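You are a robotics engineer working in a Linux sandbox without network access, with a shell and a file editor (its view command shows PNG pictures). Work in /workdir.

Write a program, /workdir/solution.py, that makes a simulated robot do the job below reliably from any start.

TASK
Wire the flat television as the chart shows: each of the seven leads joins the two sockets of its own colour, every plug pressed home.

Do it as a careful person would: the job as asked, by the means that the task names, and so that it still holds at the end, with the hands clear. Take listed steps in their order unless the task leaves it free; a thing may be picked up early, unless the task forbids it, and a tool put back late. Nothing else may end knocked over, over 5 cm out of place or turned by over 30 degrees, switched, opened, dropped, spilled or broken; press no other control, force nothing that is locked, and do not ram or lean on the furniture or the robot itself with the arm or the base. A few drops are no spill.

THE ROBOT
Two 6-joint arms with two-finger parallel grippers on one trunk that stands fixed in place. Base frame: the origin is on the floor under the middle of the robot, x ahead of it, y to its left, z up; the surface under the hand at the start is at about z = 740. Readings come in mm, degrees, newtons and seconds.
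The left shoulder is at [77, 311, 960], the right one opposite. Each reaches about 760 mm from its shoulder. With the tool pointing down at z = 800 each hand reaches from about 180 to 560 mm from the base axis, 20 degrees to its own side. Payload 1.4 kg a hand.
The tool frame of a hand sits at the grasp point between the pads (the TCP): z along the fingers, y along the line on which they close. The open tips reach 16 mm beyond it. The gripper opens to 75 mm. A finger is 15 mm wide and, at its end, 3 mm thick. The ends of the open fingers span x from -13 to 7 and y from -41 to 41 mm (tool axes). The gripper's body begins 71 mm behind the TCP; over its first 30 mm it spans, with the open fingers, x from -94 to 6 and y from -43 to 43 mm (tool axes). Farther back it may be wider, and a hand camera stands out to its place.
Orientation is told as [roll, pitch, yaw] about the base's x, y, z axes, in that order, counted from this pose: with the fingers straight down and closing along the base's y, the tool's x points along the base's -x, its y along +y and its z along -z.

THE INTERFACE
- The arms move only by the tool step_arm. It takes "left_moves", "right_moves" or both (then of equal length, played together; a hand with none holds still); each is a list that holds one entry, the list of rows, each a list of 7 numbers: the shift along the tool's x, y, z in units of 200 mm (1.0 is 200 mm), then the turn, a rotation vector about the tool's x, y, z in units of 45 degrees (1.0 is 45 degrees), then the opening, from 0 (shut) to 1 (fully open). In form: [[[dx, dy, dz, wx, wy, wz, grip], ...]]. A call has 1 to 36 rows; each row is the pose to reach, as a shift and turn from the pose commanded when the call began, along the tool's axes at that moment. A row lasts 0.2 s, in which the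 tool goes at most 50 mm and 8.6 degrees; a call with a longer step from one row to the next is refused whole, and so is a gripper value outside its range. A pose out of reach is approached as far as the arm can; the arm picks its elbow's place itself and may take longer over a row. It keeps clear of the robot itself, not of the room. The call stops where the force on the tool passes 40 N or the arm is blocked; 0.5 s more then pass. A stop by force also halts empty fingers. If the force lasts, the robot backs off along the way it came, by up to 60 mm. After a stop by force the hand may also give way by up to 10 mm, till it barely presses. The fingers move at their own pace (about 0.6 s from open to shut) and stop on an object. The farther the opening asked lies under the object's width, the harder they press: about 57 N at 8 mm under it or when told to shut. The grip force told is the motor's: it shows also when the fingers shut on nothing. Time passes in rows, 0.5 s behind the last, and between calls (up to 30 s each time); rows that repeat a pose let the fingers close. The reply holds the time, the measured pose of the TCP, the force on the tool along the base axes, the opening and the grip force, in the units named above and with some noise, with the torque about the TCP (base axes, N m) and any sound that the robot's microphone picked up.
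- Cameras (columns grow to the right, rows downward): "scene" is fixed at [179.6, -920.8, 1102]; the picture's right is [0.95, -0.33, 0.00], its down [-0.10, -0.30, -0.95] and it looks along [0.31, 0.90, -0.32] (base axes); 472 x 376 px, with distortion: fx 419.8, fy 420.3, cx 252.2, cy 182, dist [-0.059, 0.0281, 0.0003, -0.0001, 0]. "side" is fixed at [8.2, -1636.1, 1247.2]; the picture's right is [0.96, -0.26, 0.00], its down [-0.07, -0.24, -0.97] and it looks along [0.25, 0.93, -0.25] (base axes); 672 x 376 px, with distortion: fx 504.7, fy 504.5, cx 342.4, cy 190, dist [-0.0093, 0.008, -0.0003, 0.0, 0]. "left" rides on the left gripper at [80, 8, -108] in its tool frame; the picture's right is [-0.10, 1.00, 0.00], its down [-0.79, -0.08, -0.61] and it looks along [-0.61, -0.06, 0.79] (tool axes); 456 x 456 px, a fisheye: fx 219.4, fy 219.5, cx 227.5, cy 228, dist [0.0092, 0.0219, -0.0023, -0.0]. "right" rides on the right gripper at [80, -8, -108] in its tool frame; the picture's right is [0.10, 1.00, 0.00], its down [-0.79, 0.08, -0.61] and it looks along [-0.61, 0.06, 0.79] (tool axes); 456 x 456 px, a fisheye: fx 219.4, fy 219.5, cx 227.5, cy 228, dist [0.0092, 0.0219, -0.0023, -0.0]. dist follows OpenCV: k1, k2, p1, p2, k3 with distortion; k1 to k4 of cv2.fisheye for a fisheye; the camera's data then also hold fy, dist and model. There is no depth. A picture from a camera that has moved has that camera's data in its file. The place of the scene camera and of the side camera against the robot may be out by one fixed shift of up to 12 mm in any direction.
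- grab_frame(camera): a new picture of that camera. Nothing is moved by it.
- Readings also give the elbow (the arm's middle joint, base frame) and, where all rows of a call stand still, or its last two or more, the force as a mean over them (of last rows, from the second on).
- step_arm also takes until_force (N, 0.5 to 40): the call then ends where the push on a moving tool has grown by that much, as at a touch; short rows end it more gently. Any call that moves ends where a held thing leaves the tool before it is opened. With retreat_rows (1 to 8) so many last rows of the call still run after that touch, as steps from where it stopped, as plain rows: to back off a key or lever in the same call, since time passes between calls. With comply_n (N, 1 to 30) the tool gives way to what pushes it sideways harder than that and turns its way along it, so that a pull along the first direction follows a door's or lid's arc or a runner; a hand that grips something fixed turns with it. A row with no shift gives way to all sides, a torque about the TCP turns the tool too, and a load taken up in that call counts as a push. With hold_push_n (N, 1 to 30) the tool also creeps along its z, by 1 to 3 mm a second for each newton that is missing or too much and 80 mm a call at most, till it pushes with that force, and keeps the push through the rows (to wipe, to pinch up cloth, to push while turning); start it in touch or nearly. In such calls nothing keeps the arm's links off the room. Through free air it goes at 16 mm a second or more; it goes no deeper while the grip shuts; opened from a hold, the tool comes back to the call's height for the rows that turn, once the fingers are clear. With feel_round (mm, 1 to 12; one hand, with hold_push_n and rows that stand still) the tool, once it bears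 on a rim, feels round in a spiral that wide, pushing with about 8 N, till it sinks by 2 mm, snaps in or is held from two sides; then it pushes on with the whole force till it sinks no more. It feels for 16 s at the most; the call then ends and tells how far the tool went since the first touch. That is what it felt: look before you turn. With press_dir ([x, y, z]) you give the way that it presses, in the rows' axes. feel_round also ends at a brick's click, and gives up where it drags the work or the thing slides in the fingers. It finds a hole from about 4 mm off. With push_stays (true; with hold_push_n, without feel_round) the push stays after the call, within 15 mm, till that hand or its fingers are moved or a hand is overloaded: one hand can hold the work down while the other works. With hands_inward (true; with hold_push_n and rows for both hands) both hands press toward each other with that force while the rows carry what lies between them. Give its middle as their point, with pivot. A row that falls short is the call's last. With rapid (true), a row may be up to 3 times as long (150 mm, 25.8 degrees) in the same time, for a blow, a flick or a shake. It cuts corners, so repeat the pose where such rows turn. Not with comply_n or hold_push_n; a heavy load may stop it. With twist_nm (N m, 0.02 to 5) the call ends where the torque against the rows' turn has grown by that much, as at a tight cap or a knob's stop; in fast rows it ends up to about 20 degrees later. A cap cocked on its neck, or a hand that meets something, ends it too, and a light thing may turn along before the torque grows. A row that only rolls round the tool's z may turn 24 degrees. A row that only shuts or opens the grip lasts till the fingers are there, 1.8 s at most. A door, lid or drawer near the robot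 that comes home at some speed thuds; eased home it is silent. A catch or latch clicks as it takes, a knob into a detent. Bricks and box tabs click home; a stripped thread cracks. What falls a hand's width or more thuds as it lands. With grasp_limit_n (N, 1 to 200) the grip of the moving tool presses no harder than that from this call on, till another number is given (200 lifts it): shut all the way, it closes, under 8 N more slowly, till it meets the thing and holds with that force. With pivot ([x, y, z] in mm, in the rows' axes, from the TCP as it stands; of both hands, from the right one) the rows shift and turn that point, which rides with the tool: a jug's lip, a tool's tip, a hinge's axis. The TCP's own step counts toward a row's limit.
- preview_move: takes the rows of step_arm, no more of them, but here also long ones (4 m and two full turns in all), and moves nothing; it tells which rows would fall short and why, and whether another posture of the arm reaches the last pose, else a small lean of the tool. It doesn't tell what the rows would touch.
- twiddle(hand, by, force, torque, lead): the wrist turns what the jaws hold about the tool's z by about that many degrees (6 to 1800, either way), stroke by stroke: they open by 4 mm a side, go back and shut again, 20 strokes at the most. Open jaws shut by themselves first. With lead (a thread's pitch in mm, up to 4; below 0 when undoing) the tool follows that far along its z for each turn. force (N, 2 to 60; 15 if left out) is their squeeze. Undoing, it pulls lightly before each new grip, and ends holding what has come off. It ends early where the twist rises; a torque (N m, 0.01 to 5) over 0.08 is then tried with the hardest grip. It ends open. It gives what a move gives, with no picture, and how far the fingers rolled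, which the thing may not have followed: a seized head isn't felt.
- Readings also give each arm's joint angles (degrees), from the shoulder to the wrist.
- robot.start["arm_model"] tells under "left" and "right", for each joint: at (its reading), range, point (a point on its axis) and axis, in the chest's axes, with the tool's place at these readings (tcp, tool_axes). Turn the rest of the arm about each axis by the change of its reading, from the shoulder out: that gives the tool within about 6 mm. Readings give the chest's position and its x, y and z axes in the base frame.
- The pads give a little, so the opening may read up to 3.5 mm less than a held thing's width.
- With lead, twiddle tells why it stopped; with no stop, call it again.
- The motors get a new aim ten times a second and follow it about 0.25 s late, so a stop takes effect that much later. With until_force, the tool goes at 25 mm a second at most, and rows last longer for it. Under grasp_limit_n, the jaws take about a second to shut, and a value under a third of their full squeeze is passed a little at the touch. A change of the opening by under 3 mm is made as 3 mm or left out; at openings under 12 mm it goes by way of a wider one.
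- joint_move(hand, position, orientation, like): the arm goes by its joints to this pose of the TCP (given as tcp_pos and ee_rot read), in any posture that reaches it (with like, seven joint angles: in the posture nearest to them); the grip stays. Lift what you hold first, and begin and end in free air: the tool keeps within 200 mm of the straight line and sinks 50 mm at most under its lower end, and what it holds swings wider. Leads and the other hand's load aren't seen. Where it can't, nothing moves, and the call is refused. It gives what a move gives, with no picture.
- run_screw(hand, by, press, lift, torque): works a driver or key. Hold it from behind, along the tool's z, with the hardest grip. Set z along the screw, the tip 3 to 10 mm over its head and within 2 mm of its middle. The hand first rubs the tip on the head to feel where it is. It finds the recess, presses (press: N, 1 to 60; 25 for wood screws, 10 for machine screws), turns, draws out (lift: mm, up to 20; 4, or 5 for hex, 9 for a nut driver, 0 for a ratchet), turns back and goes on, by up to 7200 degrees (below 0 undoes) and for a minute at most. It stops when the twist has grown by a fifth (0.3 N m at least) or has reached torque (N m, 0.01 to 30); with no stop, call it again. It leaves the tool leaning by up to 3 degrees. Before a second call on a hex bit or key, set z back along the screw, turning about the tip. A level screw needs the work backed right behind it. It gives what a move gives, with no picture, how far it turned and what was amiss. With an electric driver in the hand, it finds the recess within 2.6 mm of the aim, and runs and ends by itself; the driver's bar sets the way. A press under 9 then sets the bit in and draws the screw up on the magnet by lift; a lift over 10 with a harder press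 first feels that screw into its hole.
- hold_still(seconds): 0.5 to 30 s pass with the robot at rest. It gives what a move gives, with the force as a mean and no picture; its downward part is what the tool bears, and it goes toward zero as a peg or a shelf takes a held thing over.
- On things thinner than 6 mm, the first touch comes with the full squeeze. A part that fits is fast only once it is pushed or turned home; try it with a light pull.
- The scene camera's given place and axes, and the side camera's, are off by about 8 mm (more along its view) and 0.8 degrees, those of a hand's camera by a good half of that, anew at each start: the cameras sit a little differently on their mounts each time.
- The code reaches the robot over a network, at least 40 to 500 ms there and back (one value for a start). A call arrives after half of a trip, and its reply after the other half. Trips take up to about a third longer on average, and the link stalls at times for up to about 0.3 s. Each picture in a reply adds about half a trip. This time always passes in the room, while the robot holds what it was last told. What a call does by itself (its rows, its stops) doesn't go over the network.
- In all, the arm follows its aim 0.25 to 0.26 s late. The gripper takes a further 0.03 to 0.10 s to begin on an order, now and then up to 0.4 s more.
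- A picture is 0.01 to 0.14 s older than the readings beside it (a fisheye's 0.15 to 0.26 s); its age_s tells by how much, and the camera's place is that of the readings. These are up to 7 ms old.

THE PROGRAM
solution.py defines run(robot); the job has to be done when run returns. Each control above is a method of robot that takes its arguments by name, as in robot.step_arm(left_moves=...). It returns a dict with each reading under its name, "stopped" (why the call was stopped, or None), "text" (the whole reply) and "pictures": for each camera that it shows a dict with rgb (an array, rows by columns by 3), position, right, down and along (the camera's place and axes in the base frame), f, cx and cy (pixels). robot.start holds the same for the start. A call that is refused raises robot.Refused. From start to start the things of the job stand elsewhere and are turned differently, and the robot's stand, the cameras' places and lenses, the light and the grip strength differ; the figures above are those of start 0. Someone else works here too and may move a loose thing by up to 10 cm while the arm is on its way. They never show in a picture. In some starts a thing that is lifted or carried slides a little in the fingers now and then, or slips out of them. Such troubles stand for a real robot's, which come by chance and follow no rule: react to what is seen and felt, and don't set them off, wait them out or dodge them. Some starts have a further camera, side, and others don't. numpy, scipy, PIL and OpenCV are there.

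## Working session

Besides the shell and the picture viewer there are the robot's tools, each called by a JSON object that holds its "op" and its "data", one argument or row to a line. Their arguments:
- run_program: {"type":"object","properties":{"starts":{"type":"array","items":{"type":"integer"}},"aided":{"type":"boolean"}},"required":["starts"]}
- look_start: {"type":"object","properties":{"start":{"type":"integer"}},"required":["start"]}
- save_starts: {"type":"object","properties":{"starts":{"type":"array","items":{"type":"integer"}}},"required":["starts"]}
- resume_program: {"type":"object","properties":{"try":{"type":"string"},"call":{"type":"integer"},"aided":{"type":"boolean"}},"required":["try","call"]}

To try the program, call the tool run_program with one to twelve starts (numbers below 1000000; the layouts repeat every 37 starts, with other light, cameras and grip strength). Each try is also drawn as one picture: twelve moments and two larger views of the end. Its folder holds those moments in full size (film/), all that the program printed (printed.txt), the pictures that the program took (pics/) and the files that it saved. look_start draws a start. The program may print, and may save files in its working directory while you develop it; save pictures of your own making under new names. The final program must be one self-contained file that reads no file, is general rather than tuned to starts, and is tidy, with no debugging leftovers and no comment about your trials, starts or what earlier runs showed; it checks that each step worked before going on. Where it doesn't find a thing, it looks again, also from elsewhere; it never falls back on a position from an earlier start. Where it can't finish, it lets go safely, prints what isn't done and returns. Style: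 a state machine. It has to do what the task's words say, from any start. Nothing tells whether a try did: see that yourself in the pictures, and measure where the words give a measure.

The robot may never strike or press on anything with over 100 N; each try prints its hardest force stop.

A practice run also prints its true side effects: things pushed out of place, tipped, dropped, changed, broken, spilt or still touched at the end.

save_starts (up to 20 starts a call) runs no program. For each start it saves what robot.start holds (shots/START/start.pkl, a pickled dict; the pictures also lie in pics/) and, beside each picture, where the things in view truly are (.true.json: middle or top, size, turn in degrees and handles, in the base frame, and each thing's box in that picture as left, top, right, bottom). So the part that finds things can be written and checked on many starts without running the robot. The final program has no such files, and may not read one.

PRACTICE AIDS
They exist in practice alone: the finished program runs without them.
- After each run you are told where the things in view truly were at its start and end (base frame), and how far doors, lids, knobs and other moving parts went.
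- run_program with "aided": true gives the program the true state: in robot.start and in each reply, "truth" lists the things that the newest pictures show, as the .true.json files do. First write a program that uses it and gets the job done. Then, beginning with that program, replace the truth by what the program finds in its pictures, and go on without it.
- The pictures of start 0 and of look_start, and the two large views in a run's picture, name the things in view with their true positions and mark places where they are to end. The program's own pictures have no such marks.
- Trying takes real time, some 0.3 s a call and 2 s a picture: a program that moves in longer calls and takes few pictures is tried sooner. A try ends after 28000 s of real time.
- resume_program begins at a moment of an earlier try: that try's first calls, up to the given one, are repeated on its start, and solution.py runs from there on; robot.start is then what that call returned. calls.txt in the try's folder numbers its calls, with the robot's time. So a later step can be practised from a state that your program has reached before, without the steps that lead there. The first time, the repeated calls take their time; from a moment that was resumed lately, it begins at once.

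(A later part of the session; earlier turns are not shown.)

```bash
cd /workdir && wc src/*.py && cat src/f_job.py
```

```text
   143    700   5056 src/a_base.py
   661   4936  37417 src/b_see.py
   375   2698  19891 src/c_plan.py
   154    923   7952 src/d_move.py
   265   2175  17256 src/e_cell.py
   609   3790  32192 src/f_job.py
     4      3     39 src/z_run.py
  2211  15225 119803 total
# ---------------------------------------------------------------- the job

EMPTY_GAP, CABLE_GAP = 0.25, 4.0
TOUCH_HEIGHT = 1.6
MOST_SETBACKS, SETBACKS_PER_TURN = 24, 8

# Each go at a socket: how far behind and beside the slot's middle the tip lands, and how far the plug leans.
NARROW_LANDINGS = ((5, 2.6, LEAN), (5, 3, LEAN), (1.5, 2.6, LEAN + 3), (8.5, 2.2, LEAN + 3), (5, 3.5, LEAN + 5), (-2, 2.6, LEAN))
WIDE_LANDINGS = ((5.5, 4, LEAN + 2), (5.5, 4, LEAN + 2), (2, 4, LEAN + 5), (9, 4, LEAN - 2), (6, 4, LEAN + 9), (-1, 4, LEAN))
# Each push on a plug that has entered: the force, and the leans and spins through which the plug is rocked.
PUSHES = ((22, [(0, 0, 0)]), (24, [(0, 0, 5), (0, 0, -5), (0, 0, 0)]), (28, [(-4, 0, 0), (4, 3, 0), (0, -3, 0)]),
          (32, [(0, 0, 8), (0, 0, -8), (0, 0, 0)]), (37, [(0, 0, 0)]))


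class Job(Cell):
    """The state machine: each state is a method that does one step, checks it, and returns the next state."""

    def __init__(self, robot):
        super().__init__(robot)
        self.order, self.lies, self.decoys, self.fallen, self.kinked = [], {}, [], set(), set()
        self.hand = self.wanted = self.berth = self.seen_tv = self.failed = None
        self.setbacks, self.grudges, self.in_a_row = Counter(), Counter(), 0
        self.depth = dict.fromkeys(HANDS, 0.0)

    def run(self):
        state = self.survey
        while state:
            try:
                state, done = state(), state
                if done not in (self.decide, self.recover):
                    self.in_a_row = 0
            except (Setback, self.arms.robot.Refused) as setback:
                print(f"{self.colour or 'start'}, {state.__name__}: {setback}")
                self.setbacks[self.colour] += 1
                self.failed, self.in_a_row = state, self.in_a_row + 1
                state = self.recover if self.setbacks[self.colour] < MOST_SETBACKS + 6 else self.give_up
        missing = [colour for colour in SOCKETS if not self.wired(colour)]
        print(f"Not wired: {', '.join(missing)}." if missing else "All seven leads are wired.")

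    def wired(self, colour):
        return {(colour, 0), (colour, 1)} <= self.room.seated

    # ---- looking round and deciding

    def survey(self):
        """Calibrate cameras and arms on the television, find the leads, and settle their order."""
        arms, room = self.arms, self.room
        for hand in HANDS:
            arms.jump(hand, PARK[hand])
        for hand in HANDS:
            arms.grip(hand, FULL_OPEN)
            for x in (330, 420, 500):
                if arms.calibrate(hand):
                    break
                self.look_at(hand, (x, 480 * SIDE[hand], TABLE_Z), 330)
        sightings = []
        for hand in HANDS:
            side = SIDE[hand]
            for yaw, pitch, distance, aside in ((0, 5, 360, 0), (-45, 20, 270, 0), (15, 0, 250, 70), (-90, 25, 230, -50),
                                                (-85, 45, 190, 0)):
                known = any(seen[0] == hand for seen in sightings)
                view = self.look_at(hand, put(room.tv, [(0, aside * side, 0)])[0], distance, yaw * side, pitch)
                tv, found = find_tv(view, room.tv, 15 if known else 80)
                if found > 0.6:
                    sightings.append((hand, arms.joints(hand) - arms.offset[hand], inv(view.tool) @ tv))
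                    offsets, room.tv = fit_offsets(sightings, tv)
                    arms.correct(offsets)
        if min(sum(seen[0] == hand for seen in sightings) for hand in HANDS) < 3:
            raise Setback("the television was not seen well enough")
        scores = dict.fromkeys(SOCKETS, 0.45)
        for x in (290, 500):
            middle = place(room.tv)[1]
            self.travel({hand: self.viewpoint(hand, (x, middle + 340 * SIDE[hand], TABLE_Z), 360) for hand in HANDS})
            for view in [arms.look(hand) for hand in HANDS]:
                for colour in (colour for colour in SOCKETS if scores[colour] < 0.9):
                    path, score = find_lead(view, colour, room.on_table)
                    if score > scores[colour]:
                        scores[colour], self.lies[colour] = score, path.mean(0)
        self.order = plan_order(room)
        return self.decide

    def nearer(self, point):
        return "left" if point[1] > place(self.room.tv)[1] else "right"

    def decide(self):
        """Choose the lead, the way to wire it and the next step, from what is seated and what is held."""
        if not self.holds:
            waiting = self.waiting()
            if self.arms.heard["pop"] or not waiting:
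                self.colour = None
                return self.inspect
            colour = min(waiting, key=lambda colour: self.setbacks[colour] // SETBACKS_PER_TURN)
            self.colour, self.in_a_row = colour, self.in_a_row * (colour == self.colour)
        ways = self.ways()
        if not self.holds:
            self.berth = ways[0][1]
            return self.unplug if self.anchors() else self.fetch
        cost, self.berth, take = self.best_way(self.holds, ways)
        if cost > ways[0][0] + 5:
            return self.lay_down
        if not take:
            return self.seat
        self.hand, self.wanted, hanging = take
        return self.take_hanging if hanging else self.take_over

    def waiting(self):
        return [colour for colour in self.order if not self.wired(colour) and self.setbacks[colour] < MOST_SETBACKS]

    def ways(self):
        """The ways to wire the lead at hand, from the cheapest on; berths at which something went wrong cost more."""
        return sorted(((cost + self.grudges[first.name] + self.grudges[second.name], first, second)
                       for cost, first, second in wirings(self.room, self.colour)), key=lambda way: way[0])[:40]

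    def best_way(self, holds, ways):
        """From these holds on: the least cost, the berth that is next to serve, and the take that comes before that."""
        choices = []
        for cost, *berths in ways:
            berths = [berth for berth in berths if berth.key not in self.room.seated]
            goals = tuple((berth.hand, berth.hold) for berth in berths)
            effort, take = route(tuple(map(holds.get, HANDS)), goals, self.colour in self.kinked)
            choices.append((cost + effort, berths[0], take))
        return min(choices, key=lambda choice: choice[0])

    # ---- fetching a lead

    def locate(self):
        """Find the lead at hand; returns the hand on that side, its view, the lead's course, and the ground under it."""
        room, colour, best = self.room, self.colour, (0.0,)
        beside = [flat_ground(np.array([x, place(room.tv)[1] + side * y, 0]))
                  for y in (300, 480) for x in (290, 500) for side in (1, -1)]
        spots = [*beside, *put(room.tv, [(0, 90, 0), (0, -90, 0)])]
        if colour in self.lies:
            spots = sorted([self.lies[colour] - 30 * X, *spots], key=lambda spot: norm(spot - self.lies[colour]))
        if colour not in self.fallen:
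            spots.sort(key=lambda spot: room.off_tv(spot) < -20)
        alike = put(room.tv, [(*xy, 0) for name, pair in SOCKETS.items() if HUES.get(name) == HUES.get(colour) for xy in pair])

        def anywhere(points):
            free = norm(points[..., None, :] - alike).min(-1) > 17
            return free & (room.on_table(points) | (room.off_tv(points) < 40))

        for count, spot in enumerate(spots):
            hand = self.nearer(spot)
            self.arms.opening[hand] = FULL_OPEN
            view = self.look_at(hand, room.ground(spot), 320)
            searches = [(room.on_table, flat_ground)] + [(anywhere, room.ground)] * bool(room.off_tv(spot) < (60 if colour in self.fallen else -20))
            for allowed, ground in searches:
                path, score = find_lead(view, colour, allowed, ground, True, self.decoys)
                best = max(best, (score, hand, view, path, ground), key=lambda found: found[0])
            if best[0] > max(0.74 - 0.04 * count, 0.5):
                break
        if best[0] < 0.35:
            self.decoys.clear()
            raise Setback("the lead was not found")
        self.lies[colour] = best[3].mean(0)
        return best[1:]

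    def fetch(self):
        """Pick the lead up by one of its plugs."""
        arms, ways = self.arms, self.ways()

        @cache
        def effort(hand, hold):
            return self.best_way({hand: hold}, ways)[0] - ways[0][0] + 0.1 * self.in_a_row * RANDOM.normal()

        _, view, whole, ground = self.locate()
        cost, tool, hold, hand, end = min(((*self.plan_pick(hand, view, lying_plug(path), False, effort), hand, path[0])
                                           for path in (whole, whole[::-1]) for hand in HANDS), key=lambda pick: pick[0])
        if cost > 8:
            self.decoys += [whole[0], whole[-1]]
            raise Setback("the lead lies out of reach")
        arms.opening[hand] = PICK_GAP
        self.travel({hand: shift(0, 0, 40) @ tool @ shift(0, 0, -35), OTHER[hand]: PARK[OTHER[hand]]})
        arms.glide(hand, tool @ shift(0, 0, -45))
        view = arms.look(hand)
        path, score = find_lead(view, self.colour, lambda points: norm(points - end) < 28, ground, False)
        if score < 0.4:
            self.decoys.append(end)
            raise Setback("the lead is no longer there")
        lying = lying_plug(path)
        plug = self.spot(view, lying, (4, 4, 4, 5, 8, 45), height=lying[2, 3])
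        plug = lying if plug is None else plug
        _, tool, self.wanted = self.plan_pick(hand, view, plug, abs(plug[2, 0]) > 0.75, effort)
        self.take(hand, plug, tool, lambda plug, _: self.spot(arms.look(hand), plug, (5, 5, 4, 2, 2, 4), height=lying[2, 3]))
        arms.glide(hand, shift(0, 0, 30) @ arms.tool(hand), step=12)
        self.decoys = []
        over = place(tool) + (whole[0] + whole[-1] - 2 * end) * [0.55, 0.55, 0] + 285 * Z

        def rate(x):
            lifted = shift(over + x[:, :3]) @ attitude(heading(-tool[:3, 0]), x[:, 3])
            return self.room.strain(Posture.at(hand, lifted, 13)) + np.square(x / [200, 200, 60, 150]).sum(-1), lifted

        self.travel({hand: best_of(rate, [np.zeros(4)], np.array([50, 50, 15, 20.0]), 100)[1]}, load=False)
        self.check_grasp(hand)
        return self.decide

    # ---- taking a plug

    def spot(self, view, plug, *spreads, plane=None, height=None):
        """The plug's pose in a picture, or None; it is sought more widely till it fits well.

        One picture hardly shows how far off it is, which the height of a lying plug helps to tell, nor how its axis
        tilts toward the camera, which the plane settles in which a picture from another side showed the axis.
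        """
        best, score = None, 0.4
        for spread in spreads:
            if score < 0.62:
                best, score = max((best, score), find_plug(view, self.colour, plug, spread), key=lambda fit: fit[1])
        if best is None:
            return None
        way, axis = unit(place(best) - view.eye), best[:3, 2]
        if height is not None:
            return shift(way * np.clip(height - best[2, 3], -4, 4) / way[2]) @ best
        line = np.cross(axis_plane(view, best), 0 * Z if plane is None else plane)
        if norm(line) > 0.4:
            tilt = turn(np.cross(axis, unit(line) * np.sign(line @ axis)), np.degrees(1))
            return frame((tilt @ best)[:3, :3], place(best))
        return best

    def take(self, hand, plug, goal, see, hanging=False):
        """Steer the open fingers to the wanted grip, and shut them; see(plug, back) looks for the plug on the way."""
        arms, wanted, target, unseen = self.arms, self.wanted, place(plug), 0
        for back in (26, 12, 0, 0, 0, 0):
            better = self.plan_grip(hand, wanted, plug)[1] if hanging and back else goal
            if norm(untwist(inv(goal) @ better)[3:]) < 30:
                goal = better
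            if back or norm(place(plug) - target) < 9:
                target = place(plug)
            elif hanging:
                # The gripper's body has met the cable; laid flatter, it stands back from it.
                goal = goal @ turn(Y, -3)
            goal = frame(goal[:3, :3], target) @ shift(-place(wanted.plug))
            if inverse(hand, goal)[1] < 2:
                raise Setback("the plug is out of reach")
            arms.close_in(hand, goal @ shift(0, 0, -back), arms.run_up(hand, goal, goal @ shift(0, 0, -16)))
            seen = see(plug, back)
            plug, unseen = (plug, unseen + 1) if seen is None else (seen, unseen)
            miss = norm(place(inv(arms.tool(hand)) @ plug - wanted.plug) / [2, 3, 2.5])
            if not back and miss < 1.2:
                break
        if miss > 3.5 or unseen > 2 and hanging:
            raise Setback("the fingers do not get round the plug")
        hold = Hold(inv(arms.tool(hand)) @ plug)
        arms.grip(hand, 0)
        if not (self.holds or wanted.fills(arms.gap(hand))):
            wanted = Hold.usual(not wanted.wide, round(wanted.tilt))
        if not wanted.fills(arms.gap(hand)):
            self.let_go(hand, TAKE_GAP if hanging else PICK_GAP)
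            raise Setback("the plug is not well between the fingers")
        self.holds[hand] = hold.squared(wanted.wide)

    def measure_grasp(self, hand, view, doubt):
        """Find how the plug sits in the fingers; returns whether it was made out.

        Its distance from the camera and its tilt show poorly, so they only change as far as they are in doubt.
        """
        hold, tilt = self.holds[hand], doubt ** 2 / 3
        spread = (doubt, 0.5, 2, 0.7, tilt, 0.7) if hold.wide else (0.5, doubt, 2, tilt, 0.7, 0.7)
        prior = view.tool @ hold.squared(hold.wide).plug
        plug, found = find_plug(view, self.colour, prior, spread)
        if doubt < 1 and (found < 0.3 or norm(place(plug) - place(prior)) > 2):
            return self.measure_grasp(hand, view, 3.0)
        seen, gap = Hold(inv(view.tool) @ plug, hold.unfit), self.arms.gap(hand)
        if found < 0.25 or hold.fills(gap) and not seen.fills(gap):
            return False
        self.holds[hand] = seen
        return True

    def check_grasp(self, hand):
        """See whether a plug that was carried is still in the fingers, and how it sits now."""
        if self.arms.gap(hand) < CABLE_GAP:
            raise Setback("the plug has slipped out of the fingers")
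        self.measure_grasp(hand, self.arms.look(hand), 0.7)

    def let_go(self, hand, opening):
        """Open a hand and draw it back."""
        self.holds.pop(hand, None)
        if self.arms.opening[hand] != opening:
            self.arms.grip(hand, opening)
< truncated lines 289-336 >
...nd, wanted, seen)
            if cost < limit and norm(untwist(inv(arms.tool(hand)) @ grip)[3:]) < 35:
                self.take(hand, seen, grip, partial(see, plane), hanging=True)
                if self.measure_grasp(hand, arms.look(hand), 1.0) and self.holds[hand].suits(wanted):
                    return self.decide
                self.let_go(hand, TAKE_GAP)
                raise Setback("the plug sits badly in the fingers")
        raise Setback("the hands cannot meet at the hanging plug")

    def take_over(self):
        """A hand takes the plug out of the other hand's fingers."""
        arms, hand, giver = self.arms, self.hand, OTHER[self.hand]
        if hand in self.holds:
            self.lower(hand)
        cost, tool, grip = self.plan_pass(giver, self.wanted)
        if cost > 5:
            raise Setback("the hands cannot meet at the held plug")
        arms.opening[hand] = PASS_GAP
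        self.travel({giver: tool, hand: grip @ shift(0, 0, -55)})
        self.check_grasp(giver)
        held = arms.tool(giver) @ self.holds[giver].plug
        grip = min((held @ turn(Z, roll) @ inv(self.wanted.plug) for roll in (0, 180)), key=lambda pose: np.abs(pose - grip).sum())

        def see(plug, back):
            """Hands that grip the same two faces see the plug; crosswise, a finger hides it, and they look at each other."""
            slack = 3 + back / 20
            if self.wanted.wide == self.holds[giver].wide:
                return self.spot(arms.look(hand), plug, (slack + 1,) * 3 + (2, 2, 3))
            views = arms.look(hand), arms.look(giver)
            held = views[1].tool @ self.holds[giver].plug
            skew, fit = find_hands(views, place(plug - held), slack)
            return shift(skew) @ held if fit > 0.9 else None

        plug = see(held, 55)
        self.take(hand, held if plug is None else plug, grip, see)
        self.let_go(giver, PICK_GAP)
        self.check_grasp(hand)
        return self.decide

    # ---- seating a plug

    def track(self, hand):
        """Take a picture close to the television, and find the television in it anew."""
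        view = self.arms.look(hand)
        tv, found = view.fit(TV_SHARP.outline, self.seen_tv, self.seen_tv, [10, 10, 10, 3, 3, 3], (6, 4, 3, 2, 2, 1.5))
        if found < 0.5:
            tv, found = max((tv, found), track_tv(view, self.room.tv, 5, 1.2), key=lambda fit: fit[1])
        if found < 0.42:
            moved, score = find_tv(view, self.room.tv, 80)
            x, y, *_, yaw = untwist(inv(self.room.tv) @ moved)
            if score > 0.6 and np.hypot(x, y) + 3 * abs(yaw) > 12:
                self.room.tv = self.room.tv @ shift(x, y, 0) @ turn(Z, yaw)
                raise Setback("the television has been moved")
        if found < 0.35:
            raise Setback("the sockets cannot be made out")
        self.seen_tv = tv
        return view

    def sight(self):
        """Look at the held plug and its socket; returns the tip's place at the mouth, and the line of sight to it."""
        berth, hand = self.berth, self.berth.hand
        view = self.track(hand)
        if not (self.measure_grasp(hand, view, 0.05) and self.holds[hand].suits(berth.hold, 3)):
            raise Setback("the plug has shifted in the fingers")
        tip = put(view.tool @ self.holds[hand].plug, [PLUG_TIP * Z])[0]
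        self.seen_tv = shift(self.depth[hand] * unit(tip - view.eye)) @ self.seen_tv
        tip, eye = put(inv(berth.mouth(self.seen_tv)), [tip, view.eye])
        return tip, unit(tip - eye)

    def tool_for(self, tip, *leans):
        return self.berth.plug(self.seen_tv, np.array(tip, float), *leans) @ inv(self.holds[self.berth.hand].plug)

    def bear(self, *stages):
        """Press the tip through stages, each (place at the mouth, leans, force, rows); returns whether it has snapped."""
        mouth = self.berth.mouth(self.seen_tv)
        self.arms.push(self.berth.hand, *((self.tool_for(tip, *leans), put(mouth, [tip])[0], mouth[:3, :3] @ force, rows)
                                          for tip, leans, force, rows in stages))
        return self.arms.heard["snap"] > 0

    def land(self, aim, leans):
        """Set the leaning plug's tip down on a point of the socket's mouth; returns whether it could be steered there."""
        hand, tool = self.berth.hand, self.tool_for(aim, *leans)
        away = self.arms.run_up(hand, tool, shift(0, 0, 10) @ tool)
        for count, height in enumerate((9, 7, 7, 7, 7)):
            self.arms.close_in(hand, self.tool_for(aim + height * Z, *leans), away)
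            miss = norm((self.sight()[0] - aim - height * Z) / [3, 2.2, 3])
            if miss < 1 or count > 0 and miss > 8 - 1.3 * count:
                break
        if miss < 2.5:
            self.arms.close_in(hand, self.tool_for(aim, *leans), away)
        return miss < 2.5

    def feel(self, aim, leans):
        """Touch the mouth, which tells how far from the camera the tip truly is; returns whether it has landed well."""
        hand = self.berth.hand
        self.bear((aim, leans, (1, np.sign(leans[1]), -6), 2))
        tip, way = self.sight()
        error = np.clip((tip[2] - TOUCH_HEIGHT) / way[2], -7, 7)
        self.depth[hand] = np.clip(self.depth[hand] + 0.8 * error, -9, 9)
        if abs(error) < 2.5:
            return True
        self.arms.glide(hand, self.tool_for(aim + 16 * Z, *leans), step=10)
        self.sight()
        return self.land(aim, leans)

    def enter(self, aim, leans):
        """Slide the tongue's low corner into a corner of the slot and stand the plug up; returns whether it is in.

        A tongue that the slot has not caught slides on, so that the hand ends far aside, or stays up on the rim.
        """
        across, along = self.berth.cornering(np.sign(leans[1]))
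        halfway, upright = aim * (Y if self.berth.hold.wide else X), np.multiply(along, (0.6, 0.5, 1.3))
        if self.bear((aim, leans, (1, np.sign(leans[1]), -6), 2), (halfway, leans, across, 5), (-1.5 * Z, leans, along, 5),
                     (-1.5 * Z, leans, along, 1), (-3 * Z, (), upright, 7)):
            return True
        hand, mouth = self.berth.hand, self.berth.mouth(self.seen_tv)
        tip = put(inv(mouth) @ self.arms.tool(hand) @ self.holds[hand].plug, [PLUG_TIP * Z])[0]
        caught = norm(tip[:2] / [10, 7]) < 1 and tip[2] < 0
        self.seen_tv = shift(mouth[:3, :2] @ tip[:2] * 0.7 * caught) @ self.seen_tv
        return caught

    def press(self):
        """Push the entered plug, ever harder and rocking it a little; returns whether it has snapped home."""
        home, thrust = (SEAT_HEIGHT - PLUG_TIP) * Z, self.berth.thrust(self.seen_tv)[1]
        for force, rocking in PUSHES:
            if self.arms.heard["snap"] or self.bear(*((home, leans, force * thrust, 4) for leans in rocking)):
                break
        return self.bear((home, (), 4 * thrust, 3), (home, (), thrust, 1))

    def seat(self):
        """Bring the held plug to its socket and press it home."""
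        arms, berth = self.arms, self.berth
        hand, helper, sides = berth.hand, OTHER[berth.hand], berth.sides(self.room)
        self.seen_tv, arms.heard["snap"] = self.room.tv, 0
        self.travel({hand: self.tool_for(HOVER * Z, LEAN, sides[0]),
                     helper: self.plan_escort(berth, sides) if helper in self.holds else PARK[helper]})
        arms.glide(hand, self.tool_for(35 * Z, LEAN, sides[0]))
        self.sight()
        for count, (back, aside, lean) in enumerate(WIDE_LANDINGS if berth.hold.wide else NARROW_LANDINGS):
            side = sides[-(count % 3 == 2)]
            go = np.array([-back, -aside * np.sign(side), 0.5]), (lean, side)
            landed = self.land(*go)
            if landed and (count % 3 != 1 or self.feel(*go)) and self.enter(*go) and self.press():
                return self.release
            tool = arms.tool(hand)
            arms.glide(hand, tool, shift(0, 0, 12) @ tool, shift(0, 0, 24) @ tool, step=10)
            if not landed:
                # Something holds the hand back: lean the other way, and let the lead hang slacker.
                arms.sag[hand], sides = SAG.copy(), sides[::-1]
                if helper in self.holds:
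                    self.travel({helper: self.plan_escort(berth, sides, slack=50)})
        raise Setback("the plug does not go in")

    def release(self):
        """Let go of the plug that has snapped home."""
        self.room.seated.add(self.berth.key)
        self.let_go(self.berth.hand, 26)
        self.rise(self.berth.hand)
        return self.decide

    def rise(self, hand):
        """Lift a hand out from among the cables; where one holds it back, go down again and try from a little aside."""
        arms = self.arms
        low = shift(0, 0, 15) @ arms.tool(hand)
        for aside in (0 * Z, *45 * level(heading(low[:3, 2]) + np.array([0, 90, -90, 180]))):
            foot = shift(aside) @ low
            top = shift(0, 0, 60) @ foot
            arms.glide(hand, foot, top)
            if norm(put(arms.tool(hand), [0 * Z, CAMERA]) - put(top, [0 * Z, CAMERA])).max() < 28 or inverse(hand, top)[1] < 0:
                break
            arms.glide(hand, foot, low)

    # ---- setbacks and the end

    def unplug(self):
        """Pull the lead's seated plug out again, as the way to get hold of its loose end."""
        arms, berth = self.arms, self.berth
        hand, self.seen_tv = berth.hand, self.room.tv
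        arms.opening[hand] = 32
        tool = berth.seated(self.seen_tv) @ inv(berth.hold.plug)
        self.travel({hand: tool @ shift(0, 0, -55), OTHER[hand]: PARK[OTHER[hand]]})
        away = arms.run_up(hand, tool, tool @ shift(0, 0, -16))
        for back in (28, 10, 0):
            self.track(hand)
            tool = berth.seated(self.seen_tv) @ inv(berth.hold.plug) @ shift(-1, 0, 2)
            arms.close_in(hand, tool @ shift(0, 0, -back), away)
        arms.grip(hand, 0)
        tool = arms.tool(hand)
        for force in (18, 23, 28, 33, 38) if berth.hold.fills(arms.gap(hand)) else ():
            arms.push(hand, (tool, place(tool @ berth.hold.plug), force * Z, 5))
            if arms.heard.pop("pop", 0):
                self.room.seated.discard(berth.key)
                self.holds[hand] = berth.hold
                arms.glide(hand, shift(0, 0, 110) @ tool)
                self.measure_grasp(hand, arms.look(hand), 3.0)
                return self.decide
        arms.glide(hand, tool)
        self.let_go(hand, 32)
        raise Setback("the plug does not come out")

    def lay_down(self):
        """Let go of the lead; unless one end is seated, put it down on the table on the side of the hand that holds it."""
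        hand = max(self.holds, key=self.arms.gap)
        if OTHER[hand] in self.holds:
            self.lower(OTHER[hand])
        if self.anchors():
            self.let_go(hand, 26)
            return self.decide
        x, y, _ = place(self.room.tv)
        end, way = np.array([max(x - 50, 300), y + 285 * SIDE[hand], TABLE_Z]), level(35 * SIDE[hand])
        outs = np.array([220, 220, 140, 65, 0])
        outs = outs if self.holds[hand].tilt > 0 else 220 - outs
        course = [shift(end + out * way + up * Z) @ attitude(heading(way), 0.18 * out) for out, up in zip(outs, (270, 210, 140, 70, 25))]
        self.travel({hand: course[0], OTHER[hand]: PARK[OTHER[hand]]})
        self.arms.glide(hand, *course[1:])
        self.let_go(hand, 26)
        self.lies[self.colour] = end + 80 * way
        return self.decide

    def recover(self):
        """Take stock of what is still held and step back; the longer a step fails, the further back it starts again."""
        arms, failed = self.arms, self.failed
        if not self.order:
            return self.survey if self.in_a_row < 4 else self.finish
        if failed == self.take_over and len(self.holds) == 2 and norm(place(arms.tool("left") - arms.tool("right"))) < 50:
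            self.let_go(min(HANDS, key=lambda hand: (arms.gap(hand) > CABLE_GAP, hand != self.hand)), PASS_GAP)
        for hand in HANDS:
            tool = arms.tool(hand)
            if hand in self.holds and arms.gap(hand) < EMPTY_GAP:
                del self.holds[hand]
                self.lies[self.colour] = self.room.ground(place(tool))
                self.fallen.add(self.colour)
            if failed == self.seat and arms.heard["snap"] and hand == self.berth.hand:
                return self.release
            if hand not in self.holds and arms.opening[hand] < 20:
                arms.grip(hand, 26)
            if self.room.clearance(place(tool)) < 45:
                self.rise(hand)
            elif hand not in self.holds and failed not in (self.fetch, self.recover):
                arms.glide(hand, tool @ shift(0, 0, -45))
        if failed in (self.take_hanging, self.take_over, self.seat, self.unplug):
            self.grudges[self.berth.name] += 0.25
        if failed == self.take_hanging:
            self.grudges[self.colour] += 0.2
        if failed == self.seat and self.in_a_row >= 2 and self.berth.hand in self.holds:
            self.holds[self.berth.hand] = Hold(self.holds[self.berth.hand].plug, spoilt=True)
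        stuck = self.in_a_row >= (6 if self.anchors() else 4) or self.setbacks[self.colour] >= MOST_SETBACKS
        if any(stuck or arms.gap(hand) < CABLE_GAP for hand in self.holds):
            return self.lay_down
        return self.decide

    def inspect(self):
        """Look over the seated plugs, at the end and after the sound of one that came out."""
        self.arms.heard["pop"], doubtful, sought = 0, set(self.room.seated), set()
        for side, yaw, pitch in product((1, -1), (0, -60), (10, 35)):
            hand = next((hand for hand in HANDS[::side] if hand not in self.holds), None)
            keys = {key for key in doubtful if side * SOCKETS[key[0]][key[1]][1] > -50}
            if not (hand and keys):
                continue
            self.arms.opening[hand], self.seen_tv = FULL_OPEN, self.room.tv
            with suppress(Setback):
                self.look_at(hand, np.mean([place(self.room.socket(*key)) for key in keys], 0), 240, yaw * SIDE[hand], pitch)
                view = self.track(hand)
                sought |= keys
                doubtful = {(colour, index) for colour, index in doubtful
                            if not is_plugged(view, colour, self.seen_tv @ shift(*SOCKETS[colour][index], 0))}
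        self.room.seated -= doubtful & sought
        return self.decide if self.holds or self.waiting() else self.finish

    def give_up(self):
        """Even putting the lead down keeps failing: open the hands where they are, and stand clear."""
        for hand in HANDS:
            with suppress(Setback, self.arms.robot.Refused):
                self.let_go(hand, 26)
        with suppress(Setback, self.arms.robot.Refused):
            self.finish()
        return None

    def finish(self):
        self.travel(PARK)
        return None
```

```bash
cd /workdir && sed -n 283,340p src/f_job.py
```

```text
    def lower(self, hand, tool=None):
        """Let one hand's end of the lead down till it hangs from the other hand, which goes to this pose."""
        if tool is None:
            tool = self.plan_offer(OTHER[hand], Hold.usual(False, EASY_TILT))[1]
        self.travel({OTHER[hand]: tool, hand: self.plan_lowering(hand, tool)})
        self.let_go(hand, TAKE_GAP)
        self.setbacks[self.colour] += 0.5

    def take_hanging(self):
        """A hand takes the plug that hangs from the other hand, which turns it till it can be gripped."""
        arms, hand, wanted, seen = self.arms, self.hand, self.wanted, None
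        wide = (18, 18, 18, 14, 14, 60), (30, 30, 30, 25, 25, 60), (32, 32, 30, 50, 50, 60)
        close = (8, 8, 6, 8, 8, 25), (16, 16, 14, 18, 18, 60)

        def see(plane, plug, back):
            return self.spot(arms.look(hand), plug, (6, 6, 5, 3, 3, 12 + back / 2), (12, 12, 9, 9, 9, 30), plane=plane)

        for limit in np.arange(0.8, 1.7, 0.1):
            cost, tool, plug, grip = self.plan_offer(OTHER[hand], wanted, seen)
            if cost > 5:
                break
            if hand in self.holds:
                self.lower(hand, tool)
            arms.opening[hand] = TAKE_GAP
            self.travel({OTHER[hand]: tool, hand: self.plan_glance(hand, tool, plug, grip, aside=False)})
            arms.call("hold_still", seconds=1.5)
            view = arms.look(hand)
            seen = self.spot(view, plug, *wide)
            if seen is None:
                self.travel({hand: self.plan_glance(hand, tool, plug, grip)})
                view = arms.look(hand)
                seen = self.spot(view, plug, *wide)
            if seen is None:
                raise Setback("the hanging plug is not to be seen")
            cost, grip = self.plan_grip(hand, wanted, seen)
            if cost > limit + 0.2:
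                continue
            stations = [self.plan_glance(hand, tool, seen, grip)] * bool(abs(axis_plane(view, seen) @ grip[:3, 1]) > 0.75)
            for station in [*stations, grip @ shift(0, 0, -45)]:
                plane = axis_plane(view, seen)
                self.travel({hand: station})
                view = arms.look(hand)
                better = self.spot(view, seen, *close, plane=plane)
                seen = seen if better is None else better
            cost, grip = self.plan_grip(hand, wanted, seen)
            if cost < limit and norm(untwist(inv(arms.tool(hand)) @ grip)[3:]) < 35:
                self.take(hand, seen, grip, partial(see, plane), hanging=True)
                if self.measure_grasp(hand, arms.look(hand), 1.0) and self.holds[hand].suits(wanted):
                    return self.decide
                self.let_go(hand, TAKE_GAP)
                raise Setback("the plug sits badly in the fingers")
        raise Setback("the hands cannot meet at the hanging plug")

    def take_over(self):
        """A hand takes the plug out of the other hand's fingers."""
        arms, hand, giver = self.arms, self.hand, OTHER[self.hand]
        if hand in self.holds:
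            self.lower(hand)
```

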